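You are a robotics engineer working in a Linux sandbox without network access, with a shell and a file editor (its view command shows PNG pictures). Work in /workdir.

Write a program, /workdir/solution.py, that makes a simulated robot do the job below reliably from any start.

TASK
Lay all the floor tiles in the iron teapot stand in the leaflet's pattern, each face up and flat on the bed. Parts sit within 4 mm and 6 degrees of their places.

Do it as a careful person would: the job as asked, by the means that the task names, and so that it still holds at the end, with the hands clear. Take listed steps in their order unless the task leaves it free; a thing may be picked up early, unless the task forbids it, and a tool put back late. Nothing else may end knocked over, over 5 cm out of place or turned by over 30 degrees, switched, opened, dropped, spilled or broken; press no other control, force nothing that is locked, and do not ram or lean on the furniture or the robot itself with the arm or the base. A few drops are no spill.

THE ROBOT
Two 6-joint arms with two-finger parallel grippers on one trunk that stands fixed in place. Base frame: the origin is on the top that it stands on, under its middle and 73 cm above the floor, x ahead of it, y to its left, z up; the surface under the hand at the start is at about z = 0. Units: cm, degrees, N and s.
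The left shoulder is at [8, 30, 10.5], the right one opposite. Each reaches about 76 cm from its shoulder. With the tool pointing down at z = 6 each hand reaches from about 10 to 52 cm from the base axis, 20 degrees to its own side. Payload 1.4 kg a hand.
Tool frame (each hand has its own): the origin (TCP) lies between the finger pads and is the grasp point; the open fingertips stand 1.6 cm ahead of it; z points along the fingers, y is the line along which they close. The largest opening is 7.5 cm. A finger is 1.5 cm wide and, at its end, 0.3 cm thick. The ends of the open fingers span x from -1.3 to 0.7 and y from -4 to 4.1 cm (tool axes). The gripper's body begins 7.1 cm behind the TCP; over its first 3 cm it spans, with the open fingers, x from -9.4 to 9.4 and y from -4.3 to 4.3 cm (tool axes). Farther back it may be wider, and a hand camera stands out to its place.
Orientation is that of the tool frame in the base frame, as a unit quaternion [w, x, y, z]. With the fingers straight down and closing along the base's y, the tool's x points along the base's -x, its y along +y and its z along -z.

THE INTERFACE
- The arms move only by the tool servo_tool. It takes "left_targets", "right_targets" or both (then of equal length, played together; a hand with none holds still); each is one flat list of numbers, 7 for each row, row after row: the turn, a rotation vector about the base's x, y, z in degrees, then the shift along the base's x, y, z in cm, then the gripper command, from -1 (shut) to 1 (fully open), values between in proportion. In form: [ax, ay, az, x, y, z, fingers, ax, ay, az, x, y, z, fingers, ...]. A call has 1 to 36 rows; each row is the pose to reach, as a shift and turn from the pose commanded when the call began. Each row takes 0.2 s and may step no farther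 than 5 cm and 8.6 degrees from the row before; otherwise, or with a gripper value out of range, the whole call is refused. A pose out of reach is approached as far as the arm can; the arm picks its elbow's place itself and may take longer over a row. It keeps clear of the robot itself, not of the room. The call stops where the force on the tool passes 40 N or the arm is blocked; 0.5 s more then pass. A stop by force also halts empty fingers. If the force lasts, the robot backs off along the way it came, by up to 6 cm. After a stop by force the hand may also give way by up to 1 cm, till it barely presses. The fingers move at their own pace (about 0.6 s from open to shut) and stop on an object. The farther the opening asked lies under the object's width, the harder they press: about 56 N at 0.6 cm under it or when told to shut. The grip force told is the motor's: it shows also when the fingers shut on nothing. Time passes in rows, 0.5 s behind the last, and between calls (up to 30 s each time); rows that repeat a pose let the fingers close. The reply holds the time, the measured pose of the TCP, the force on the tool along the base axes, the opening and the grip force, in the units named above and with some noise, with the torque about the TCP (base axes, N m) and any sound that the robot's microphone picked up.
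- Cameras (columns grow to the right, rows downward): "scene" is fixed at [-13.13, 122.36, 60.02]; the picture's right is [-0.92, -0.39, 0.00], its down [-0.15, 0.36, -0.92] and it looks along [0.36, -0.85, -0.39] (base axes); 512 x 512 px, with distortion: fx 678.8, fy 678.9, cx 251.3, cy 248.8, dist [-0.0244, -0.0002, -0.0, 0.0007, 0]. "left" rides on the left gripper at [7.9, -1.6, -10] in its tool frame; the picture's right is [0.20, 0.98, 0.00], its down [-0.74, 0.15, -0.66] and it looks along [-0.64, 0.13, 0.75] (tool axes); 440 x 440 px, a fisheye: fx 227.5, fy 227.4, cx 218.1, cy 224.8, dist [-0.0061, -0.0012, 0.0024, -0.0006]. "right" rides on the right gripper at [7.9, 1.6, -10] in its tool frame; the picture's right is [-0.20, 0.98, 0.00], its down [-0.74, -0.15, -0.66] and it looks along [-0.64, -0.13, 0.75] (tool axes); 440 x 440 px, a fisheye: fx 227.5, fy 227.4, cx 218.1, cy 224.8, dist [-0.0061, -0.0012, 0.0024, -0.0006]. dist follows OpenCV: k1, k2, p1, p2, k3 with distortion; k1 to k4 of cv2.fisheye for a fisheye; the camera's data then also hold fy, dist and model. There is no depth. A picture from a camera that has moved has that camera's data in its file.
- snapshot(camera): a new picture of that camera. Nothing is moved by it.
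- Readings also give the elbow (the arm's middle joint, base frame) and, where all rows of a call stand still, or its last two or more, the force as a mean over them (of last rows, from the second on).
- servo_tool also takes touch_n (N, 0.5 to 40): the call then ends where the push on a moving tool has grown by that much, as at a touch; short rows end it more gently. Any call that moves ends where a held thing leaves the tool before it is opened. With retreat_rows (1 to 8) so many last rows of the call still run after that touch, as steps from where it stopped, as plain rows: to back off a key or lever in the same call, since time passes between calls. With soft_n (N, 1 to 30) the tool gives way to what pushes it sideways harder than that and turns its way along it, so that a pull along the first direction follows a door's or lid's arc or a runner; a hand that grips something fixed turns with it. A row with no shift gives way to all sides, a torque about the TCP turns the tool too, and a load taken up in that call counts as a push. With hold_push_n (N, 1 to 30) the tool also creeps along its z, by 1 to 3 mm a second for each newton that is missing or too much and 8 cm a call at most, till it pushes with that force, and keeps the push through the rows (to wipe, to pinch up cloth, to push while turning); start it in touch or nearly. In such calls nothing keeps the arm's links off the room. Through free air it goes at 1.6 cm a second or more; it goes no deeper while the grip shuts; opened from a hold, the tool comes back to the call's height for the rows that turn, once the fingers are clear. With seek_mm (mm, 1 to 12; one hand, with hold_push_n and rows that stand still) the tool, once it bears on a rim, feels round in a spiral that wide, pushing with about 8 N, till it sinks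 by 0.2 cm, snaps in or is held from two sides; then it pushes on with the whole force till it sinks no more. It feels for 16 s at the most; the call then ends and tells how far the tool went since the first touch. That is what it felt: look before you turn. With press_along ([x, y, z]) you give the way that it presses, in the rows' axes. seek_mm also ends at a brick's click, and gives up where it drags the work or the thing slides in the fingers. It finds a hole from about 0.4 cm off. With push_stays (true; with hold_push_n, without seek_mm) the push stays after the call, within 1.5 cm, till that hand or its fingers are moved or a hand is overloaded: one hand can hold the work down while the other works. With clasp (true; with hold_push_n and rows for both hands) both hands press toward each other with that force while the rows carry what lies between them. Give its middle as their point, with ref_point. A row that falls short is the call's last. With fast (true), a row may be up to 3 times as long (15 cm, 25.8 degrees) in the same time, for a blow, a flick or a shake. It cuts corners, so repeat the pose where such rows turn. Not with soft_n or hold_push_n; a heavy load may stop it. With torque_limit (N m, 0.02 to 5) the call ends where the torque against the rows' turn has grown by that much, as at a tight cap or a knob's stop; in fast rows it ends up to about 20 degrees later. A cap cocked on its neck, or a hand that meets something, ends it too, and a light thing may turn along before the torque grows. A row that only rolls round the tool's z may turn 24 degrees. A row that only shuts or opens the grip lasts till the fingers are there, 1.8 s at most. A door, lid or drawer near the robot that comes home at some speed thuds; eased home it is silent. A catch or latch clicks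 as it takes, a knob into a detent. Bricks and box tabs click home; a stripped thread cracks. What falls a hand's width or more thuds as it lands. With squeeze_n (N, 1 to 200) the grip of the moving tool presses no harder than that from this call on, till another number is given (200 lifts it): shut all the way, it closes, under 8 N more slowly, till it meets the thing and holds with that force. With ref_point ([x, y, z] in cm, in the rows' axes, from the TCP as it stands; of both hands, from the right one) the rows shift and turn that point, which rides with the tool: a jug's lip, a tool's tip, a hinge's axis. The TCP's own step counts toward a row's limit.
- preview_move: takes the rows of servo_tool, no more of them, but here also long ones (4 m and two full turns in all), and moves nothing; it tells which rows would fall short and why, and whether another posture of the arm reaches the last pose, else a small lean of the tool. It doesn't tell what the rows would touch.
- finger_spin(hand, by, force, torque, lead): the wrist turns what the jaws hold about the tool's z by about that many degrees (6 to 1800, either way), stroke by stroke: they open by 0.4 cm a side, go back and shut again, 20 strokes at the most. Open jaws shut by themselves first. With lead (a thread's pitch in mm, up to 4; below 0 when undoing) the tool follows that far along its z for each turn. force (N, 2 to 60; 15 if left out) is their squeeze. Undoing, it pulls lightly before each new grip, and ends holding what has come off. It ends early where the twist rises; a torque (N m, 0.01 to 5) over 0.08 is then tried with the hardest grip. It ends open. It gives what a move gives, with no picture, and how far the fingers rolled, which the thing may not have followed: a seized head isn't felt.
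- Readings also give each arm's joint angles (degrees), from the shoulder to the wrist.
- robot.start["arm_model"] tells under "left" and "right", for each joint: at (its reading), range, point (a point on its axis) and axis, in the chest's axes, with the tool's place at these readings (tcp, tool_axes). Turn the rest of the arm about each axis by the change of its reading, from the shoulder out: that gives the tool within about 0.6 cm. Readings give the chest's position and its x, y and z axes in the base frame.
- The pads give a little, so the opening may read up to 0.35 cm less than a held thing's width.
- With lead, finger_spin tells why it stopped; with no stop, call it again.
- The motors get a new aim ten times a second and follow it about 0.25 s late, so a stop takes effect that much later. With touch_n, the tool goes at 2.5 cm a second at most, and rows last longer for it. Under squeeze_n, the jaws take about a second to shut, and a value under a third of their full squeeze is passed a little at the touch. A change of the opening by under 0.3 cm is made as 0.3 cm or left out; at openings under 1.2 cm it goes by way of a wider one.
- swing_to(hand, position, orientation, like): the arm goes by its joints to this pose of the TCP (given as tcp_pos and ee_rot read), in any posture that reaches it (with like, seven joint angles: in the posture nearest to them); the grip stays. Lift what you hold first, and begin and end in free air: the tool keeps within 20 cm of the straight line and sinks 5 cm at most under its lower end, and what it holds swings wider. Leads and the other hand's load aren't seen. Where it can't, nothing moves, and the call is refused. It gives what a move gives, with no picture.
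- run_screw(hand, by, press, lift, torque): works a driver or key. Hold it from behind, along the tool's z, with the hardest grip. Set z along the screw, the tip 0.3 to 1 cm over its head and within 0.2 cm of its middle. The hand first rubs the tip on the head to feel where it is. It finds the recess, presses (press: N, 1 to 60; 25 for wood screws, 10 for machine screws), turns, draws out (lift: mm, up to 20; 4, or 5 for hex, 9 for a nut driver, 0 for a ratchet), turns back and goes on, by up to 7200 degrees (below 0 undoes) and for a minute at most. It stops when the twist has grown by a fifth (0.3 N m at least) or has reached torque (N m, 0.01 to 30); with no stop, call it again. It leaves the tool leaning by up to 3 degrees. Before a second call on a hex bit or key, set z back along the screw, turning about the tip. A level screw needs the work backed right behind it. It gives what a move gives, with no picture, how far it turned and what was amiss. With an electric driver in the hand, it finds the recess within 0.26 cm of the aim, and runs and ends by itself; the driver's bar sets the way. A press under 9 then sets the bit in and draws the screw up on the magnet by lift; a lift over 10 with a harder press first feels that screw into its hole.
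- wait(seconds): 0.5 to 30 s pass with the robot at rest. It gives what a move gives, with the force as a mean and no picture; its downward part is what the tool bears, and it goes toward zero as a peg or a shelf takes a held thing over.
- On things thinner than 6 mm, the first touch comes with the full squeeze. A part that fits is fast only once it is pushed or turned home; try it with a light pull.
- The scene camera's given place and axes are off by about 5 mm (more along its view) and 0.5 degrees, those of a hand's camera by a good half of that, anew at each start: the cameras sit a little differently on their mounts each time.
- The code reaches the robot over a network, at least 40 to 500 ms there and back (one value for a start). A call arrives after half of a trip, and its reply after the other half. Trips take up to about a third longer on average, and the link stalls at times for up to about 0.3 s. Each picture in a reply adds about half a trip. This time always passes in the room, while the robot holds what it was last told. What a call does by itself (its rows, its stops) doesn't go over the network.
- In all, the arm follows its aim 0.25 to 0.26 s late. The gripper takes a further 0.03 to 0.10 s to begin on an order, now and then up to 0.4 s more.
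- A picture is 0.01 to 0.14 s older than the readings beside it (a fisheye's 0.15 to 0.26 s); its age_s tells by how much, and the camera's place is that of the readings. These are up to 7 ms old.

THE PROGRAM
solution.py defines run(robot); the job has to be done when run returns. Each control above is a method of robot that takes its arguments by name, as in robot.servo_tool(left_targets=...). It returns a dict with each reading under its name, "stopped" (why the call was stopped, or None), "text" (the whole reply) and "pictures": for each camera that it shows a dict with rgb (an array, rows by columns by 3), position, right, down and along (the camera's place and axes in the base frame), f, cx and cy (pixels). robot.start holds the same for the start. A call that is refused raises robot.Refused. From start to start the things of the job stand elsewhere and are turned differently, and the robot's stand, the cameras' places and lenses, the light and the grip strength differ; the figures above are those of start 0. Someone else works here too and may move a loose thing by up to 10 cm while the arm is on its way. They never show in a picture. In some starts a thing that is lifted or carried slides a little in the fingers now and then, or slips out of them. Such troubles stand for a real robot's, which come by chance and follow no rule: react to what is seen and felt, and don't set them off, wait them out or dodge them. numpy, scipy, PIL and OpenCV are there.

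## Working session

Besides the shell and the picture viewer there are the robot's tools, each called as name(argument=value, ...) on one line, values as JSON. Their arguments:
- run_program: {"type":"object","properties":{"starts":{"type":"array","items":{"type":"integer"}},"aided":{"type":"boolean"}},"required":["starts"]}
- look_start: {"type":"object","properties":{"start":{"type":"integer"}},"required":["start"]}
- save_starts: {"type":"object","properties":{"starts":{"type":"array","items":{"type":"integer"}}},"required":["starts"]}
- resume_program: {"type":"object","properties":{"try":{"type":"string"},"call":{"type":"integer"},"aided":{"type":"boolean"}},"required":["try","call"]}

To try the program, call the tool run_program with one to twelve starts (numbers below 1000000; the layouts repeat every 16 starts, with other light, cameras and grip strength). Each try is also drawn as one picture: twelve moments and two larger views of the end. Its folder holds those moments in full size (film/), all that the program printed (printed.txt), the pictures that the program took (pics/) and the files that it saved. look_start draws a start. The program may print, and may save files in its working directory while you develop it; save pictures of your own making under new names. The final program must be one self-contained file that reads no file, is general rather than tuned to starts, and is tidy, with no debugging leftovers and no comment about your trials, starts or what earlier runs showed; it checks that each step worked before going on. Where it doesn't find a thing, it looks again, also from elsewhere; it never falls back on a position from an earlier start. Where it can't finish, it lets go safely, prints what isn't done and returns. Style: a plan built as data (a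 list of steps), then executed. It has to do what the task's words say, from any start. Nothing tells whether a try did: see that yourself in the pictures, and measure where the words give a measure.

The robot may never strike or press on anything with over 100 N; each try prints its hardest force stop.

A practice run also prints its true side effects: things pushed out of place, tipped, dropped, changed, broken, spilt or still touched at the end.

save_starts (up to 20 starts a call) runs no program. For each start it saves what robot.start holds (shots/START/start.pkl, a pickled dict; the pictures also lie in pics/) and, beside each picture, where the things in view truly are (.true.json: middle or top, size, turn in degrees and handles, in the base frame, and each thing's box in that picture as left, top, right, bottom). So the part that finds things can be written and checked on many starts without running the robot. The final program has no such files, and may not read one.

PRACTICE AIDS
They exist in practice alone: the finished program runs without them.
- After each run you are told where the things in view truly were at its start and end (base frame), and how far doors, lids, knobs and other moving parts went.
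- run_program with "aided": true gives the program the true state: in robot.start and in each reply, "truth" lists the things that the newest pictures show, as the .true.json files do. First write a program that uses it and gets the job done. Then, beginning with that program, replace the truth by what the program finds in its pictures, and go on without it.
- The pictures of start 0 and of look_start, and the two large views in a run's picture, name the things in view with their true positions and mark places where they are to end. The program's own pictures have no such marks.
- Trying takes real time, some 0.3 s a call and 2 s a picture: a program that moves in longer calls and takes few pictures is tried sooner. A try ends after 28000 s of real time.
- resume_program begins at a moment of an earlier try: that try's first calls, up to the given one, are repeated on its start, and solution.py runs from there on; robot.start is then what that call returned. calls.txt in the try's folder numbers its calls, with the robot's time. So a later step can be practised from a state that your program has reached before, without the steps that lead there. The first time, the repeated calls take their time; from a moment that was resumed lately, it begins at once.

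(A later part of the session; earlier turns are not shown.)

```bash
cd /workdir && wc -l src/*.py && cat src/10_geometry.py src/20_things.py src/30_arm.py
```

```text
   151 src/10_geometry.py
   119 src/20_things.py
   177 src/30_arm.py
   249 src/40_vision.py
   436 src/50_world.py
    91 src/55_fallen.py
   241 src/60_motion.py
   246 src/70_choices.py
   417 src/80_skills.py
    41 src/90_plan.py
  2168 total
"""Lays the fifteen floor tiles in the iron teapot stand, in the leaflet's pattern and order.

The hands first look over the table. Every picture is matched with models of the tiles and the
stand, and one Kalman filter keeps both their places and the errors of the arms. Tiles out of
reach are fetched. Each tile is then pinched by its upper edge, measured in the fingers, lowered
into its place and checked there.

Lengths are in cm, angles in radians, poses are 4 x 4 matrices.
"""
from collections import Counter
from dataclasses import dataclass, field, replace
from itertools import islice, product

import cv2
import numpy as np
from numpy.linalg import inv, norm, solve
from scipy import ndimage
from scipy.optimize import minimize
from scipy.spatial import ConvexHull
from scipy.spatial.transform import Rotation

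# ------------------------------------------------------------------------------------ geometry

DEG = np.pi / 180
X, Y, Z = np.eye(3)


def pose(rotation, position):
    result = np.eye(4)
    result[:3, :3], result[:3, 3] = rotation, position
    return result


def shift(vector):
    return pose(np.eye(3), vector)


def turn(vector):
    return pose(cv2.Rodrigues(np.array(vector, float))[0], 0)


def twist(six):
    """The pose made of a shift and a rotation vector."""
    return shift(six[:3]) @ turn(six[3:])


def untwist(frame):
    return np.concatenate([frame[:3, 3], Rotation.from_matrix(frame[:3, :3]).as_rotvec()])


def between(start, end, pace, swing):
    """Poses that lead from one pose to another, in even steps of at most this shift and turn."""
    step = untwist(inv(start) @ end)
    count = int(max(norm(step[:3]) / pace, norm(step[3:]) / swing)) + 1
    return [start @ twist(step * (n + 1) / count) for n in range(count)]


def level(x, y, yaw, z=0.0):
    return shift([x, y, z]) @ turn(yaw * Z)


def flatten(frame):
    """x, y and yaw of a pose that is about level."""
    yaw = np.arctan2(frame[1, 0] - frame[0, 1], frame[0, 0] + frame[1, 1])
    return np.array([frame[0, 3], frame[1, 3], yaw])


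def tilt_of(frame):
    return np.arccos(np.clip(frame[2, 2], -1, 1))


def apply(frame, points):
    return points @ frame[:3, :3].T + frame[:3, 3]


def unit(vectors):
    return vectors / (norm(vectors, axis=-1, keepdims=True) + 1e-12)


def wrap(angle, period=2 * np.pi):
    return (angle + period / 2) % period - period / 2


def bearing(vector):
    return np.arctan2(vector[1], vector[0])


def apart(a, b):
    """The distance between two poses as seen from above."""
    return norm(a[:2, 3] - b[:2, 3])


def is_near(a, b, distance, degrees):
    return apart(a, b) < distance and abs(flatten(inv(a) @ b)[2]) < degrees * DEG


def slope(function, size, step=1e-4):
    """The Jacobian of a function at zero."""
    base = function(np.zeros(size))
    return np.array([function(step * e) - base for e in np.eye(size)]).T / step


def rectangle(length, width):
    return np.array([[-1, -1], [1, -1], [1, 1], [-1, 1]]) * [length / 2, width / 2]


def triangle(base):
    return np.array([[-2, -1], [2, -1], [0, 1]]) * base / 4


def raised(outline, *heights):
    return np.vstack([np.c_[outline, np.full(len(outline), z)] for z in heights])


def placed(outline, frame):
    """An outline as seen from above when it lies at the frame."""
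    return apply(frame, raised(outline, 0))[:, :2]


def sides(outline):
    """The ends and the outward normal of each side of an outline."""
    for a, b in zip(outline, np.roll(outline, -1, 0)):
        yield a, b, np.cross(unit(np.r_[b - a, 0]), Z)


def faces(corners):
    """The planes that bound the convex solid with these corners."""
    return np.unique(ConvexHull(corners).equations.round(5), axis=0)


def outside(planes, points):
    """How far, at least, each point lies outside a convex solid."""
    return (points @ planes[:, :-1].T + planes[:, -1]).max(-1)


def gap(first, second):
    """How far, at least, two convex outlines are apart; below zero where they overlap."""
    def beyond(a, b):
        normals = unit(np.roll(a, -1, 0) - a) @ [[0, -1], [1, 0]]
        return ((b @ normals.T).min(0) - (a * normals).sum(1)).max()
    return max(beyond(first, second), beyond(second, first))


def hides(planes, eye, points, margin):
    """Which of the points a convex solid, grown by the margin, hides from the eye."""
    rate = (points - eye) @ planes[:, :3].T + 1e-9
    when = (margin - planes[:, :3] @ eye - planes[:, 3]) / rate
    enters = np.where(rate < 0, when, 0).max(1, initial=0)
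    return enters < np.where(rate > 0, when, 1).min(1, initial=0.997)



# ------------------------------------------------------------------------------------ the things

THICK, BED, RIM = 1.2, 1.42, 2.1
FLOORS = (0, THICK, BED, RIM, BED + THICK)  # the heights that things may rest at
STAND_OUTSIDE, STAND_INSIDE = rectangle(27.65, 13.25), rectangle(26.1, 11.7)
HANDLES = rectangle(32.9, 7.0)
TABLE, GREEN, WARM, LIGHT, DARK, BLUE, OTHER = range(7)  # what a pixel's colour looks like


class Edges:
    """Points along a thing's edges, with the normals of the two faces that meet there."""

    def __init__(self, lines):
        rows = [(a + at * unit(b - a), unit(b - a), first, second, weight, number)
                for number, (a, b, first, second, weight) in enumerate(lines)
                for at in np.linspace(0.25, norm(b - a) - 0.25, int(6 + 1.5 * norm(b - a)))]
        self.points, self.along, self.first, self.second, self.weight, self.line = map(
            np.array, zip(*rows))
        self.column = np.unique(self.points[:, :2].round(3), axis=0, return_inverse=True)[1].ravel()


def wall_edges(outline, low, high, low_weight):
    for a, b, normal in sides(outline):
        yield np.r_[a, high], np.r_[b, high], Z, normal, 1.0
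        yield np.r_[a, low], np.r_[b, low], normal, normal, low_weight


@dataclass(eq=False)
class Kind:
    """A kind of thing. Its tone is its brightness, warmth and greenness beside the table."""
    name: str
    outline: np.ndarray
    period: float
    colour: int
    tone: tuple
    height: float = THICK
    edges: Edges = None

    def __post_init__(self):
        self.radius = norm(self.outline, axis=1).max()
        self.corners = raised(self.outline, 0, self.height)
        self.solid = faces(self.corners)
        self.edges = self.edges or Edges(wall_edges(self.outline, 0.05, self.height - 0.03, 0.5))
        self.inset = self.edges.points - 0.25 * self.edges.second if self.height == THICK else None
        self.border = self.edges.points[self.edges.weight == 1]
        self.ring = np.vstack([np.linspace([*a, 0], [*b, 0], int(norm(b - a)) + 3) + 1.5 * normal
                               for a, b, normal in sides(self.outline)])
        grid = np.mgrid[-1:1:12j, -1:1:12j].reshape(2, -1).T * self.outline.max(0)
        self.top = raised(grid[outside(faces(self.outline), grid) < -0.25], self.height)

    def lies_flat(self, frame, floor):
        return abs(apply(frame, raised(self.outline, 0))[:, 2] - floor).max() < 0.35

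    def turned_like(self, frame, other):
        """Of the poses that look the same as the frame, the one nearest to the other."""
        yaw = flatten(inv(frame) @ other)[2]
        return frame @ level(0, 0, yaw - wrap(yaw, self.period))


STAND = Kind("stand", STAND_OUTSIDE, np.pi, GREEN, (-0.08, -0.02, 0.12), RIM,
             Edges([*wall_edges(STAND_OUTSIDE, 0.95, 2.06, 0.2),
                    *wall_edges(STAND_INSIDE[::-1], BED, 2.06, 0.2)]))
LONG = Kind("long border", rectangle(21.5, 2.1), np.pi, WARM, (-0.43, 0.49, -0.09))
SHORT = Kind("short border", rectangle(11.5, 2.1), np.pi, WARM, (0.17, 0.6, 0.12))
SMALL = Kind("small triangle", triangle(4.9), 2 * np.pi, LIGHT, (0.39, 0.11, 0.02))
LARGE = Kind("large triangle", triangle(6.9), 2 * np.pi, DARK, (-0.68, 0.0, -0.04))
RED_FLOWER = Kind("red flower", rectangle(4.98, 4.98), np.pi / 2, WARM, (-0.12, 0.78, -0.06))
BLUE_FLOWER = Kind("blue flower", rectangle(4.98, 4.98), np.pi / 2, BLUE, (0.05, -0.25, 0.0))
TILES = (LONG, SHORT, SMALL, RED_FLOWER, LARGE, BLUE_FLOWER)
RIM_PARTS = [np.array([a, b, d, c])
             for (a, b, _), (c, d, _) in zip(sides(STAND_OUTSIDE), sides(STAND_INSIDE))]
RIM_SOLIDS = [faces(raised(part, 0.95, 2.0)) for part in RIM_PARTS]
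# The stand as seen from above: outlines with their heights.
RELIEF = [(STAND_OUTSIDE, BED), *((part, RIM) for part in RIM_PARTS),
          *((rectangle(2.7, 7.0) + [x, 0], RIM) for x in (-15.1, 15.1))]
STAND_SOLIDS = [faces(raised(outline, 0, top)) for outline, top in RELIEF]

# The leaflet leans back from its front edge, which is its x axis. The wall is behind its foot.
LEAFLET = np.array([[x, y, z] for x in (-21, 21) for y, z in [(0, 0), (15.3, 26.5), (19.3, 0)]])
LEAFLET_PICTURES = np.array(list(product((-13.2, 0, 13.3), (0.16, 0.44, 0.73))))

FOOT_PLATES = [rectangle(7, 20) + [6, y] for y in (30, -30)]
FEET = [rectangle(10, 10), *FOOT_PLATES]  # where the robot stands on the table

# Tiles are set this far outward of their places, to leave room for those that follow.
LEEWAY = {LONG: (0, 0.04), SHORT: (0.04, 0), SMALL: (0.11, 0.09), RED_FLOWER: (0.11, 0),
          LARGE: (0.07, 0.1), BLUE_FLOWER: (0, 0)}


@dataclass(eq=False)
class Slot:
    """A tile's place in the stand."""
    kind: Kind
    x: float
    y: float
    degrees: float

    def __post_init__(self):
        self.pose = level(self.x, self.y, self.degrees * DEG, BED)
        self.aim = shift([*np.sign([self.x, self.y]) * LEEWAY[self.kind], 0]) @ self.pose
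        self.mouth = RIM if self.kind in (LONG, SHORT) else BED + THICK  # the top of its surround

    def __str__(self):
        return f"{self.kind.name} at ({self.x}, {self.y})"


PATTERN = [
    Slot(LONG, 0, 4.7, 0), Slot(LONG, 0, -4.7, 0),
    Slot(SHORT, 11.9, 0, 90), Slot(SHORT, -11.9, 0, 90),
    Slot(SMALL, 9.885, 2.685, -45), Slot(SMALL, 9.885, -2.685, -135),
    Slot(SMALL, -9.885, 2.685, 45), Slot(SMALL, -9.885, -2.685, 135),
    Slot(RED_FLOWER, 7.2, 0, 45), Slot(RED_FLOWER, -7.2, 0, 45),
    Slot(LARGE, 3.6, 1.82, 180), Slot(LARGE, 3.6, -1.82, 0),
    Slot(LARGE, -3.6, 1.82, 180), Slot(LARGE, -3.6, -1.82, 0),
    Slot(BLUE_FLOWER, 0, 0, 45),
]
NEEDED = Counter(slot.kind for slot in PATTERN)

# ------------------------------------------------------------------------------------ the arms

# The hand's frame lies between the fingertips. With the fingers down its z is up and its x points
# away from the camera; the fingers close along its y.
TCP_TO_HAND = shift([0.12, 0, 1.23]) @ turn(np.pi * Y)
WRIST_TO_HAND = shift([4.4, 0, 16.6]) @ TCP_TO_HAND
SHOULDER_OUT, UPPER_ARM, FOREARM, FOREARM_BEND, WRIST = 2.0, 26.4, 25.224, 13.76 * DEG, 7.41
JOINT_LOW = np.array([-145, -85, 24, -86, 5, -115]) * DEG
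JOINT_HIGH = np.array([170, 115, 170, 86, 175, 115]) * DEG
SHOULDER, SIDEWAYS = np.eye(6)[1], np.eye(6)[[0, 3, 5]]  # the joints that make the last small moves
OPEN = 7.5
# Cuts through a finger: height, least and greatest x, inner and outer y beyond half the opening.
FINGER = [(0.0, -0.59, 0.59, -0.05, 0.19), (2.7, -0.65, 2.91, 0.04, 0.64),
          (6.77, -0.63, 6.41, 0.18, 2.35), (8.5, -0.73, 6.6, 0.18, 2.35)]


class Trouble(Exception):
    """A step did not go as planned."""


class NoWay(Trouble):
    """A move was not begun, for want of reach or room."""


def finger_cuts(opening, side):
    return np.array([[[x, side * (y + opening / 2), z] for x, y in product((x0, x1), (y0, y1))]
                     for z, x0, x1, y0, y1 in FINGER])


def loads(q):
    """The pull of the arm's own weight on each joint, roughly."""
    upper, fore, tool = np.sin(np.cumsum(q[1:4]) - [0, FOREARM_BEND, 0])
    return np.array([0, upper + 0.8 * fore + 0.2 * tool, fore + 0.3 * tool, tool, np.cos(q[4]), q[5]])


def stiction(q):
    """How far each joint's friction lets it trail its aim."""
    return ([0.35, 0.2, 0.2, 0.55, 0.55, 0.75] + abs(loads(q)) * [0, 0.85, 0.63, 0.9, 0, 0]) * DEG


class Arm:
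    """One arm as its motors know it: kinematics, readings and the pose last commanded."""

    def __init__(self, robot, name, side):
        self.robot, self.name, self.side = robot, name, side
        self.base = np.array([6.0, 30.0 * side, 10.49])
        self.read(robot.start)
        self.aim, self.adrift = self.hand(self.joints), False
        self.grip, self.parked = OPEN, self.posture(-60 * DEG, 17, 12)
        picture = robot.start["pictures"][name]
        axes = Rotation.from_matrix(np.array([picture[axis] for axis in ("right", "down", "along")]).T)
        self.mount = inv(self.aim) @ pose(axes.as_matrix(), picture["position"])

    def links(self, q):
        """The frames of the shoulder, the elbow, the two wrist joints and the hand."""
        shoulder = (shift(self.base) @ turn(-self.side * q[0] * Z) @ shift(SHOULDER_OUT * X)
                    @ turn(q[1] * Y))
        elbow = shoulder @ shift(UPPER_ARM * Z) @ turn((q[2] - FOREARM_BEND) * Y)
        pitch = elbow @ shift(FOREARM * Z) @ turn((q[3] + FOREARM_BEND) * Y)
        wrist = pitch @ shift(WRIST * Z)
        hand = (wrist @ turn(self.side * (np.pi / 2 - q[4]) * X) @ turn(-self.side * q[5] * Z)
                @ WRIST_TO_HAND)
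        return np.array([shoulder, elbow, pitch, wrist, hand])

    def hand(self, q):
        return self.links(q)[-1]

    def solve(self, hand):
        """The joint angles for a pose of the hand; NaN where it is out of reach."""
        wrist = hand @ inv(WRIST_TO_HAND)
        x, y, z = wrist[:3, 3] - self.base
        heading = np.arctan2(y, x)
        local = turn(-heading * Z) @ wrist
        pitch = np.arctan2(local[0, 2], local[2, 2]) % (2 * np.pi)
        out, up = np.hypot(x, y) - SHOULDER_OUT - WRIST * np.sin(pitch), z - WRIST * np.cos(pitch)
        cosine = (out ** 2 + up ** 2 - UPPER_ARM ** 2 - FOREARM ** 2) / (2 * UPPER_ARM * FOREARM)
        if abs(cosine) > 1:
            return np.full(6, np.nan)
        bend = np.arccos(cosine)
        lift = np.arctan2(out, up) - np.arctan2(FOREARM * np.sin(bend), UPPER_ARM + FOREARM * cosine)
        return np.array([-self.side * heading, lift, bend + FOREARM_BEND,
                         pitch - lift - bend - FOREARM_BEND,
                         np.pi / 2 + self.side * np.arcsin(np.clip(local[1, 2], -1, 1)),
                         -self.side * np.arctan2(local[1, 0], local[1, 1])])

    def posture(self, heading, out, up, tilt=0.0, roll=0.0):
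        """Joint angles by the first joint's angle, the wrist's reach and the fingertips' height."""
        hand = level(*self.base[:2], -self.side * heading) @ shift([out, 0, up + 17.83])
        q = self.solve(hand @ turn((np.pi - tilt) * Y) @ WRIST_TO_HAND)
        return np.r_[q[:5], roll]

    def own_room(self, q):
        """How much nearer the camera and the wrist may come to the upper arm."""
        shoulder, _, _, wrist, hand = self.links(q)
        camera = (inv(shoulder) @ hand @ self.mount)[:2, 3]
        return min(norm(camera) - 7.3, apart(wrist, shift(self.base)) + 0.4 * max(hand[2, 3], 6) - 20.4)

    def read(self, reply):
        """Takes the joint angles from a reply, refined by its finer reading of the position."""
        q = np.delete(reply[f"{self.name}_joint angles"], 2) * DEG

        def tcp(change):
            return (self.hand(q + change) @ inv(TCP_TO_HAND))[:3, 3]
        rates = slope(tcp, 6)
        miss = reply[f"{self.name}_tcp_pos"] - tcp(0)
        self.joints = q + rates.T @ solve(rates @ rates.T + 400 * np.eye(3), miss)
        self.opening = reply[f"{self.name}_gripper_width"]

    @property
    def overbent(self):
        return self.joints[2] < FOREARM_BEND

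    @property
    def is_parked(self):
        return abs(self.joints - self.parked).max() < 3 * DEG

    def commanded(self):
        q = self.solve(self.aim)
        return self.joints if np.isnan(q).any() else q

    def drive(self):
        """Which way each joint is being driven, from -1 to 1."""
        return np.clip((self.commanded() - self.joints) / stiction(self.joints), -1, 1) ** 3

    def targets(self, hands, opening):
        """Poses of the hand as rows for servo_tool."""
        start, turned, rows = self.aim @ inv(TCP_TO_HAND), np.zeros(3), []
        for hand in hands:
            tcp = hand @ inv(TCP_TO_HAND)
            least = untwist(tcp @ inv(start))[3:] / DEG
            turned = least - 360 * unit(least) * (norm(least - turned) > 180)
            rows += [*turned, *(tcp - start)[:3, 3], 2 * opening / OPEN - 1]
        return {f"{self.name}_targets": [float(value) for value in rows]}

    def balks_at(self, way, opening, obstacles):
        """Whether the robot would keep the arm from the last of these postures, to spare itself."""
        try:
            text = self.robot.preview_move(**self.targets(map(self.hand, way), opening))["text"]
        except self.robot.Refused:
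            return False
        return "last pose" in text and any(obstacle in text for obstacle in obstacles)

    def play(self, hands, **options):
        """Takes the hand through these poses."""
        hands = [hand for ends in zip([self.aim, *hands], hands)
                 for hand in between(*ends, 4.7, 8.5 * DEG)]
        for part in (hands[first:first + 36] for first in range(0, len(hands), 36)):
            try:
                reply = self.robot.servo_tool(**self.targets(part, self.grip), **options)
            except self.robot.Refused as refusal:
                raise Trouble(f"the {self.name} arm refused to move: {refusal}") from refusal
            was_overbent = self.overbent
            self.read(reply)
            self.aim = part[-1]
            if reply["stopped"] or "out of reach" in reply["text"] or self.overbent > was_overbent:
                self.aim, self.adrift = self.hand(self.joints), not reply["stopped"] or self.overbent
                raise Trouble(f"the {self.name} arm stopped: {reply['stopped'] or 'it fell short'}")

    def raise_elbow(self, q):
        """Brings an elbow that has snapped through the straight back up, in the posture q."""
        tcp = self.hand(q) @ inv(TCP_TO_HAND)
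        self.read(self.robot.swing_to(
            hand=self.name, position=tcp[:3, 3].tolist(), like=np.insert(q / DEG, 2, 0).tolist(),
            orientation=np.roll(Rotation.from_matrix(tcp[:3, :3]).as_quat(), 1).tolist()))
        self.aim = self.hand(q)

    def rock(self, q, joints=(1, 1, -1, 1, 1, 1)):
        """Rocks joints about q, less and less, so that they don't stick short of it."""
        ends = [q + stiction(q) * joints * size * (-1) ** n
                for n, size in enumerate(np.linspace(1.45, 0.6, 13))]
        self.play([self.hand(end) for end in [q, *np.repeat(ends, 2, axis=0), q]])

    def set_fingers(self, opening, **options):
        self.grip = float(np.clip(opening, 0, OPEN))
        self.play([self.aim] * 2, **options)
```

```bash
cd /workdir && cat src/60_motion.py src/70_choices.py
```

```text
# ------------------------------------------------------------------------------------ moving

TRAVEL_HEIGHT = 5.2
ELBOW_ROOM = 29.3  # what a folded arm needs to turn round
DETOURS = [(34, 6), (26, 6), (21, 7), (18.5, 12), (26, 16)]  # the wrist's reach, the tips' height
# The arm as chains of balls: link, first and last centre in the link's frame, radius.
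BALLS = [(0, (0, 0, 0), (0, 0, 26.4), 4.0), (1, (-5.8, 0, 1.4), (0, 0, 25.2), 3.8),
         (3, (0, 0, 0), (-5.2, 0, 0), 3.8), (4, (4.5, 0, 15), (4.5, 0, 11), 3.5),
         (4, (-1, 3, 9.6), (8.2, 3, 9.6), 1.4), (4, (-1, -3, 9.6), (8.2, -3, 9.6), 1.4),
         (4, (-7.8, -1.6, 11.2), (-7.8, 1.6, 11.2), 1.8)]


def chain(first, last, radius):
    """Rows of centre and radius of balls that overlap along a line."""
    centres = np.linspace(first, last, int(norm(np.subtract(last, first)) / radius) + 2)
    return np.c_[centres, np.full(len(centres), radius)]


TRUNK = np.vstack([chain((-1.2, 0, 10.5), (-15.9, 0, 54.5), 2.5), chain((0, 0, 4), (0, 0, 8), 4.0),
                   [0, 0, 1, 5.4], chain((6, 30, 1), (6, 30, 6), 4.2), chain((6, -30, 1), (6, -30, 6), 4.2)])


def above(arm, hand):
    """The pose over this one in which a hand travels; higher far out, where the arm sags."""
    out = (hand[:3, 3] - arm.base) * [1, 1, 0]
    far = max(0, norm(out) - 42)
    return shift(max(TRAVEL_HEIGHT + 0.06 * far - hand[2, 3], 2) * Z - 0.025 * far * unit(out)) @ hand


class Mover:
    """Moves the hands to true poses, clear of everything that is known."""

    def __init__(self, world):
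        self.world = world

    def other(self, arm):
        return next(other for other in self.world.arms if other is not arm)

    def joints_for(self, arm, target):
        """The joint angles that truly bring a hand to the pose, or None."""
        q = arm.solve(target)
        for _ in range(3):
            if not np.isnan(q).any():
                q = arm.solve(target @ inv(self.world.hand(arm, q)) @ arm.hand(q))
        return q if np.all((JOINT_LOW <= q) & (q <= JOINT_HIGH)) else None

    def balls(self, arm, q):
        links = [*arm.links(q)[:4], self.world.hand(arm, q)]
        return np.vstack([chain(*apply(links[link], np.array(ends)), radius)
                          for link, *ends, radius in BALLS])

    def gauge(self, arm, ignore=()):
        """A function of joint angles and opening that tells how much room the arm has to spare."""
        world, other = self.world, self.other(arm)
        round_ones = np.vstack([TRUNK, self.balls(other, other.parked)])
        solids = [(np.array([[0, 0, 1, 0]]), 0.1)]
        solids += [(faces(raised(plate, 0, 3)), 0.2) for plate in FOOT_PLATES]
        load = [apply(inv(world.hand(arm)) @ world.pose(tile), tile.kind.corners)
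                for tile in world.tiles if tile.bearer is arm and tile not in ignore]
        for thing in world.things:
            if thing not in ignore and thing.bearer is not arm:
                shapes = STAND_SOLIDS if thing.kind is STAND else [thing.kind.solid]
                solids += [(planes @ inv(world.pose(thing)), 0.15) for planes in shapes]
        if world.leaflet is not None:
            bases = apply(inv(world.leaflet), np.array([arm.base, other.base]))
            wall = np.array([[0, -1, 0, max(*LEAFLET[:, 1], *bases[:, 1] + ELBOW_ROOM)]])
            solids += [(planes @ inv(world.leaflet), 0.6) for planes in (faces(LEAFLET), wall)]

        def room(q, opening):
            if q is None:
                return -np.inf
            cuts = np.hstack([finger_cuts(opening, side) for side in (1, -1)])
            tips = np.vstack([*cuts, *(cuts[1:] + cuts[:-1]) / 2, *load])
            tips, own = apply(world.hand(arm, q), tips), self.balls(arm, q)
            balls = np.vstack([own[4:] + [0, 0, 0, 0.7], np.c_[tips, 0 * tips[:, 0]]])
            centres, radii = balls[:, :3], balls[:, 3]
            spare = (norm(centres[:, None] - round_ones[:, :3], axis=2) - round_ones[:, 3]).min(1)
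            spare = np.min([spare, *(outside(planes, centres) - margin for planes, margin in solids)], axis=0)
            by_upper_arm = norm(tips[:, None] - own[:6, :3], axis=2).min() - 6
            return min((spare - radii).min(), by_upper_arm, 2 * arm.own_room(q))
        return room

    def sweep(self, arm, start, end):
        """Joint angles along the way between two postures, the fingertips changing height evenly."""
        way = np.linspace(start, end, int(abs(end - start).sum() / (2.5 * DEG)) + 2)
        heights = np.array([arm.hand(q)[2, 3] for q in way])
        humps = heights - np.linspace(heights[0], heights[-1], len(way))
        return np.array([q + self.by_shoulder(arm, q, hump) for q, hump in zip(way, humps)])

    def follow(self, arm, way):
        """Plays as few of these closely spaced postures as the limit on a row allows."""
        rows, hands = [arm.aim], [arm.hand(q) for q in way]
        for hand, ahead in zip(hands, hands[1:]):
            step = untwist(inv(rows[-1]) @ ahead)
            if norm(step[:3]) > 3.5 or norm(step[3:]) > 8 * DEG:
                rows.append(hand)
        arm.play(rows[1:] + [hands[-1]] * 3)

    def route(self, arm, opening, end, *onward):
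        """The simplest way to a posture that has room, provided that the arm can then go onward."""
        start, gauge = arm.commanded(), self.gauge(arm)

        def room(q):
            return gauge(q + stiction(q) * SHOULDER, opening)
        enough = min(0.3, room(start) - 0.3, room(end) - 0.3)
        most, best = -np.inf, None
        for stops in [[], *([arm.posture(q[0], out, up, roll=q[5]) for q in (start, end)]
                            for out, up in DETOURS)]:
            stops = [start, *stops, end]
            way = np.vstack([self.sweep(arm, a, b) for a, b in zip(stops, stops[1:])])
            most, best = max((most, best), (min(map(room, way)), way), key=lambda pair: pair[0])
            if most >= enough:
                break
        obstacles = ["robot's body"] + ["other arm"] * int(self.other(arm).is_parked)
        if most < min(enough, -0.5) or arm.balks_at([*best[::len(best) // 24 + 1], end, *onward], opening, obstacles):
            raise NoWay(f"the {arm.name} arm has no free way")
        return best

    def gets_to(self, arm, opening, *hands):
        """Whether a hand can come down to the first of these poses and pass through the others."""
        try:
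            self.route(arm, opening, *(self.reach(arm, hand) for hand in (above(arm, hands[0]), *hands)))
        except NoWay:
            return False
        return True

    def swing(self, arm, end, *onward):
        self.follow(arm, self.route(arm, min(max(arm.grip, arm.opening), OPEN), end, *onward))

    def reach(self, arm, target):
        q = self.joints_for(arm, target)
        if q is None:
            raise NoWay(f"a pose is out of the {arm.name} arm's reach")
        return q

    def travel(self, arm, target, *onward):
        """Brings a hand to a pose in free air, with the other arm out of the way."""
        self.park(self.other(arm))
        self.swing(arm, *(self.reach(arm, hand) for hand in (target, *onward)))

    def park(self, arm):
        if not arm.is_parked:
            self.rise(arm)
            self.swing(arm, arm.parked)

    def find_aim(self, arm, q):
        """Learns where the motors really aim, from where the hand comes to rest in free air."""
        for _ in range(2):
            arm.rock(q)
            arm.aim, arm.adrift = arm.hand(arm.joints), False

    def regain(self, arm):
        """Takes charge again of an arm that fell short of its aim."""
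        if arm.overbent:
            q = np.maximum(arm.commanded(), JOINT_LOW + 6 * DEG * np.eye(6)[2])
            arm.raise_elbow(q + self.by_shoulder(arm, q, arm.hand(q)[2, 3] - 12))
        self.park(self.other(arm))
        self.swing(arm, arm.posture(0, 28, 12))
        self.find_aim(arm, arm.commanded())

    def glide(self, arm, end, pace=1.0):
        """Moves the commanded pose straight to its end, by the pace in each row."""
        arm.play(between(arm.aim, end, pace, 5 * DEG) + [end] * 2)

    def trail(self, arm, way):
        """Follows joint angles closely, by leading each moving joint by what it will trail."""
        lead = 0.8 * stiction(arm.joints) * np.clip((way[-1] - arm.joints) / (0.3 * DEG), -1, 1)
        arm.play([arm.hand(q + lead) for q in [*way, way[-1]]])

    def by_shoulder(self, arm, q, down):
        """The turn of the shoulder that lowers a hand by so much."""
        return SHOULDER * down / (apart(arm.hand(q), shift(arm.base)) - SHOULDER_OUT)

    def sink(self, arm, down):
        """Lowers a hand till it is borne, by the shoulder alone: friction holds the other joints."""
        q = arm.commanded() + stiction(arm.joints) * SHOULDER
        arm.play([arm.hand(q + self.by_shoulder(arm, q, part)) for part in np.linspace(0, down, 5)])
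        for _ in range(5):
            before = arm.joints[1]
            q[1] = before + 1.3 * stiction(q)[1] + 0.45 * DEG
            arm.play([arm.hand(q)])
            if arm.joints[1] - before < 0.15 * DEG:
                return

    def alight(self, arm, target):
        """Sets a hand, or what it holds, gently down on the table."""
        q = self.reach(arm, target)
        q = q - self.by_shoulder(arm, q, 1.6)
        self.glide(arm, arm.hand(q))
        arm.rock(q)
        self.sink(arm, 2.2)
        arm.play([arm.hand(arm.joints - 0.1 * stiction(arm.joints) * SHOULDER)])

    def unload(self, arm):
        """Raises a hand just off what bears it."""
        start, q = arm.joints, arm.commanded()
        for lead in np.arange(0.7, 2.0, 0.13):
            q[1] = (start - lead * stiction(start) - self.by_shoulder(arm, start, 0.2))[1]
            arm.play([arm.hand(q)])
            if (arm.hand(arm.joints) - arm.hand(start))[2, 3] > 0.2:
                return

    def slide(self, arm, frame, goal):
        """Moves a frame that rides with a hand sideways to its goal; friction holds the height."""
        q, riding = arm.joints, inv(self.world.hand(arm)) @ frame

        def miss(change):
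            return flatten(inv(goal) @ self.world.hand(arm, arm.joints + change @ SIDEWAYS) @ riding)
        for gain in (1.0, 0.8, 0.8):
            left = miss(np.zeros(3))
            if norm(left * [1, 1, 4]) < 0.05:
                return
            q = q - gain * solve(slope(miss, 3), left) @ SIDEWAYS
            arm.rock(q, (1, 0, 0, 1, 1, 1))

    def lift_off(self, arm):
        """Lifts a hand, at first by the shoulder alone, to the height at which it travels."""
        q = self.joints_for(arm, above(arm, self.world.hand(arm)))
        start = arm.joints - stiction(arm.joints) * SHOULDER
        arm.play([arm.hand(start - self.by_shoulder(arm, start, up)) for up in (0, 0, 0.3, 0.6, 0.9, 1.2, 1.2)])
        self.glide(arm, arm.hand(start - self.by_shoulder(arm, start, 4.5) if q is None
                                 else q - stiction(q) * SHOULDER))

    def rise(self, arm):
        if self.world.hand(arm)[2, 3] < TRAVEL_HEIGHT - 0.7:
            self.lift_off(arm)

    def settle(self, arm, q, across, up):
        """Brings a hand to rest within these distances of a posture, if friction allows."""
        self.glide(arm, arm.hand(q))
        for leniency in np.linspace(1, 2, 8):
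            arm.rock(q)
            miss = untwist(inv(arm.aim) @ arm.hand(arm.joints))
            if leniency > 1 and norm(miss[:3]) > 0.6:
                arm.adrift = True
                raise Trouble(f"the {arm.name} hand doesn't get to its place")
            arm.aim = arm.aim @ twist(miss * 0.7 / max(1, norm(miss[:3]) / 0.5))
            if norm(miss[:2]) < leniency * across and abs(miss[2]) < leniency * up:
                return


# ------------------------------------------------------------------------------------ choosing

BITE = 0.32  # how far the visible fingertips reach down a tile's side
TIP = 0.25  # the pads end this far beyond the visible fingertips
BODY_ZONE = 19  # as far ahead as this, the robot's own body may be in a hand's way
RUN_UP = 1.0  # a push begins this far behind a tile
# The hand's tilts, in degrees.
UPRIGHT = (0, 12, -12)
SLANTED = (*UPRIGHT, 25, -25, 35, -35, 43)
PUSHING = (-35, -20, 0, 20, 35, 45, 52, 58, 62, 64, 66, 68)


@dataclass(frozen=True)
class Grip:
    """A way to pinch a tile: across its width, or from a triangle's tip to its long side."""
    arm: Arm
    degrees: int
    tilt: int

    def pose(self):
        """The hand in the tile's frame."""
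        depth = BITE if self.tilt in UPRIGHT else 1.3 * BITE
        return level(0, 0, self.degrees * DEG, THICK - depth) @ turn(-self.tilt * DEG * Y)

    def same_as(self, other, kind):
        turned = wrap((self.degrees - other.degrees) * DEG, kind.period)
        return (self.arm, self.tilt) == (other.arm, other.tilt) and abs(turned) < DEG


@dataclass
class Carry:
    """A tile is taken with one grip and set down so that the hand has the other at the goal."""
    tile: Thing
    take: Grip
    leave: Grip
    goal: np.ndarray
    cost: float


@dataclass
class Push:
    """The shut fingers move from a pose along a stroke, and a tile before them."""
    tile: Thing
    arm: Arm
    start: np.ndarray
    stroke: np.ndarray


def width_of(kind):
    return np.ptp(kind.outline[:, 1])


class Chooser:
    """Works out which hand can do what."""

    def __init__(self, world, mover):
        self.world, self.mover = world, mover
        self.table, self.setbacks, self.random = np.zeros((1, 2)), 0, np.random.default_rng(0)

    def whim(self):
        """A chance addition to a cost, so that a choice that keeps failing gives way to another."""
        return self.random.uniform(0, max(0, self.setbacks - 1))

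    def note_table(self):
        """Wherever a thing has lain there is table, and in between too."""
        self.table = np.vstack([self.table, *map(self.world.outline, [self.world.stand, *self.world.loose()])])

    def is_free(self, outline, tile, margin):
        """Whether an outline lies on the table, with a margin to all but the tile."""
        world = self.world
        others = [world.outline(thing) for thing in world.things if thing is not tile]
        others += [placed(HANDLES, world.pose(world.stand)), *FEET]
        if world.leaflet is not None:
            others.append(apply(world.leaflet, LEAFLET[[0, 3, 5, 2]])[:, :2])
        return (outside(faces(self.table), outline).max() < 2
                and all(gap(outline, other) > margin for other in others))

    def reach_of(self, frame):
        return min(apart(frame, shift(arm.base)) for arm in self.world.arms)

    def slack(self, grip, kind, frame, room):
        """How much wider than the tile the fingers can open there; zero if they don't fit."""
        q = self.mover.joints_for(grip.arm, frame @ grip.pose())
        return next((more for more in (1.6, 1.1, 0.7) if room(q, width_of(kind) + more + 0.3) > 0), 0)

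    def grips(self, kind, frame, ignore, tilts=UPRIGHT):
        """The possible grips on a tile that lies at the frame, each with its cost."""
        found = {}
        for arm in self.world.arms:
            room = self.mover.gauge(arm, ignore)
            for degrees, tilt in product(range(0, 360, 90 if kind.period < 2 else 180), tilts):
                grip = Grip(arm, degrees, tilt)
                low, high = (self.mover.joints_for(arm, hand)
                             for hand in (frame @ grip.pose(), above(arm, frame @ grip.pose())))
                slack = low is not None and self.slack(grip, kind, frame, room)
                if slack and room(high, OPEN) > 0:
                    strain = max(0, 50 - low[2] / DEG) / 10 + max(0, abs(low[5]) / DEG - 100) / 10
                    found[grip] = abs(tilt) / 8 + strain - slack + apart(frame, shift(arm.base)) / 30
        return found

    def grips_on(self, tile, tilts=UPRIGHT):
        """The grips that can take a tile from where it lies, each with its cost."""
        frame, opening = self.world.pose(tile), width_of(tile.kind) + 1.6
        return {grip: cost + 2 * tile.failures[grip] + self.whim()
                for grip, cost in self.grips(tile.kind, frame, [tile], tilts).items()
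                if tile.failures[grip] < 2 and (
                    frame[0, 3] > BODY_ZONE or self.mover.gets_to(grip.arm, opening, frame @ grip.pose()))}

    def grips_in(self, slot):
        stand = self.world.stand
        laid = [tile for tile in self.world.tiles if tile.bearer]
        return self.grips(slot.kind, self.world.pose(stand) @ slot.pose, [stand, *laid])

    @staticmethod
    def carries(tile, takes, leaves, goal):
        return [Carry(tile, take, leave, goal, takes[take] + leaves[leave])
                for take, leave in product(takes, leaves) if take.same_as(leave, tile.kind)]

    def into(self, slot, tiles):
        """The easiest way to carry one of the tiles straight into the slot, or None."""
        leaves = self.grips_in(slot)
        return cheapest([carry for tile in tiles
                         for carry in self.carries(tile, self.grips_on(tile), leaves, slot.pose)])

    def aside(self, tile, takes, wanted=None):
        """A way to a free spot from which the tile can be taken upright, by a wanted grip if given."""
        if not takes:
            return None
        kind, here = tile.kind, self.world.pose(tile)
        pairs = {(take.arm, grip.arm) for take in takes for grip in wanted or takes}
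        low, high = self.table.min(0), self.table.max(0)

        def bother(spot):
            stretch = min(max(abs(norm(spot - arm.base[:2]) - 29) for arm in pair) for pair in pairs)
            return (max(stretch, 6) + 0.15 * norm(spot - here[:2, 3]) + max(0, BODY_ZONE - spot[0])
                    + self.whim())
        spots = sorted(np.mgrid[low[0]:high[0]:2.5, low[1]:high[1]:2.5].reshape(2, -1).T, key=bother)
        for spot in spots[:300]:
            if not self.is_free(spot + rectangle(2, 2), tile, 2):
                continue
            found = []
            for yaw in np.arange(0, kind.period - DEG, 30 * DEG):
                goal = level(*spot, flatten(here)[2] + yaw)
                if self.is_free(placed(kind.outline, goal), tile, 2):
                    leaves = self.grips(kind, goal, [tile], {0} | {take.tilt for take in takes})
                    upright = {grip: cost for grip, cost in leaves.items() if grip.tilt in UPRIGHT}
                    onward = cheapest(self.carries(tile, upright, wanted or upright, None))
                    found += [replace(carry, cost=carry.cost + onward.cost)
                              for carry in self.carries(tile, takes, leaves, goal) if onward]
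            if found:
                return cheapest(found)
        return None

    def strokes(self, tile):
        """The free ways to push a tile: how awkward it then lies, where to begin and the stroke."""
        outline, here = self.world.outline(tile), self.world.pose(tile)
        for angle, length in product(np.arange(16) * np.pi / 8, (1.5, 4.0)):
            along = level(0, 0, angle)[:3, 0]
            if all(self.is_free(outline + part * length * along[:2], tile, margin)
                   for part, margin in [(0.4, -0.1), (0.8, -0.1), (1.2, 0.5)]):
                there = shift(length * along) @ here
                freed = bool(self.grips(tile.kind, there, [tile], SLANTED))
                behind = outline.mean(0) - np.arange(0, 13, 0.1)[:, None] * along[:2]
                tip = behind[np.argmax(outside(faces(outline), behind) > RUN_UP)]
                awkward = abs(self.reach_of(there) - 29) + max(0, BODY_ZONE - there[0, 3])
                yield awkward - 3 * freed + self.whim(), tip, (RUN_UP + length) * along

    def push(self, tile):
        """The easiest push that frees a tile for the fingers or brings it nearer, or None."""
        rooms = {arm: self.mover.gauge(arm, [tile]) for arm in self.world.arms}
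        options = [(cost + abs(tilt / 45) ** 3 + abs(veer) / 40 + abs(roll) / 500 + 2 * tile.failures[arm], arm, stroke,
                    level(*tip, bearing(tip - arm.base[:2]) + veer * DEG, 0.9)
                    @ turn(-tilt * DEG * Y) @ turn(roll * DEG * Z))
                   for (cost, tip, stroke), arm, tilt, veer, roll in product(
                       self.strokes(tile), rooms, PUSHING, (0, 18, -18, 35, -35), (0, 85, -85))]
        found = []
        for cost, arm, stroke, start in sorted(options, key=lambda option: option[0]):
            q = self.mover.joints_for(arm, start) if len(found) < 150 else None
            if q is not None:
                cost += max(0, 33 - q[2] / DEG) / 4
                way = (start, above(arm, start), shift(stroke / 2) @ start, shift(stroke) @ start)
                tight = -min(0, *(rooms[arm](self.mover.joints_for(arm, hand), 0) for hand in way))
                found += [(cost + 6 * tight, Push(tile, arm, start, stroke))] * int(tight < 1)
        return next((push for _, push in sorted(found, key=lambda pair: pair[0])
                     if self.mover.gets_to(push.arm, 0, push.start, shift(push.stroke) @ push.start)), None)

    def nudge(self, tile, goal):
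        """A push on a free side of a tile that takes it toward its goal, or None."""
        frame, outline = self.world.pose(tile), tile.kind.outline
        tops = apply(frame, raised((outline + np.roll(outline, -1, 0)) / 2, THICK))[:, 2]
        options = [((a + b - c - d) @ normal[:2] / 2, (a + b) / 2, normal, top)
                   for (a, b, normal), (c, d, _), top
                   in zip(sides(placed(outline, frame)), sides(placed(outline, goal)), tops)]
        rooms = {arm: self.mover.gauge(arm) for arm in self.nearest_arms(goal[:3, 3])}
        for proud, middle, normal, top in sorted(options, key=lambda option: -option[0]):
            for floor, tilt, arm, side in product(FLOORS, UPRIGHT, rooms, (90, -90)):
                start = (level(*middle + 0.8 * normal[:2], bearing(normal) + side * DEG, floor + 0.4)
                         @ turn(tilt * DEG * Y))
                if proud > -0.05 and floor < top - 0.6 and all(
                        rooms[arm](self.mover.joints_for(arm, hand), 0) > 0
                        for hand in (start, above(arm, start))):
                    return Push(tile, arm, start, -(0.45 + proud) * normal)
        return None

    def clearing(self, tile):
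        """The pose near a fallen tile in which it would have the most room."""
        world, outline = self.world, self.world.outline(tile)
        others = [world.outline(other) for other in world.tiles if other is not tile]
        others += [placed(part, world.pose(world.stand)) for part, top in RELIEF if top > BED]

        def room(offset):
            return min(1.2, *(gap(outline + offset, other) for other in others)) - 0.1 * norm(offset)
        best = max(np.mgrid[-3:3:31j, -3:3:31j].reshape(2, -1).T, key=room)
        return shift([*best + 0.15 * unit(best), 0]) @ world.pose(tile)

    def way_in(self, slot):
        """Where a tile is to enter its slot, clear of its neighbours."""
        world = self.world
        stand, outline = world.pose(world.stand), placed(slot.kind.outline, slot.aim)
        others = [placed(tile.kind.outline, inv(stand) @ world.pose(tile)) for tile in world.laid]
        others = [other for other in others + RIM_PARTS if gap(outline, other) < 0.9]

        def cost(offset):
            tight = [max(0.0, 0.27 - gap(outline + offset, other)) for other in others]
            return 6 * norm(tight) ** 2 + norm(offset) ** 2
        best = minimize(cost, np.zeros(2), method="Powell", options={"xtol": 0.01}).x
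        return stand @ shift([*best.clip(-0.6, 0.6), slot.mouth - BED]) @ slot.aim

    def nearest_arms(self, point):
        return sorted(self.world.arms, key=lambda arm: abs(norm(point - arm.base) - 30))

    def viewpoints(self, point):
        """Arms and postures from which a camera sees the point, the nearest first."""
        rooms = {arm: self.mover.gauge(arm) for arm in self.nearest_arms(point)}
        for (distance, tilt), arm, roll in product([(7, 0), (8, 20), (12, 35), (22, 45), (35, 55)], rooms, (0, 70, -70)):
            hand = (level(*point[:2], bearing(point - arm.base), point[2]) @ turn(-tilt * DEG * Y)
                    @ turn(roll * DEG * Z) @ shift([3, 0, distance]))
            q = self.mover.joints_for(arm, hand)
            if rooms[arm](q, OPEN) > 0.5:
                yield arm, hand


def cheapest(carries):
    return min(carries, key=lambda carry: carry.cost, default=None)
```

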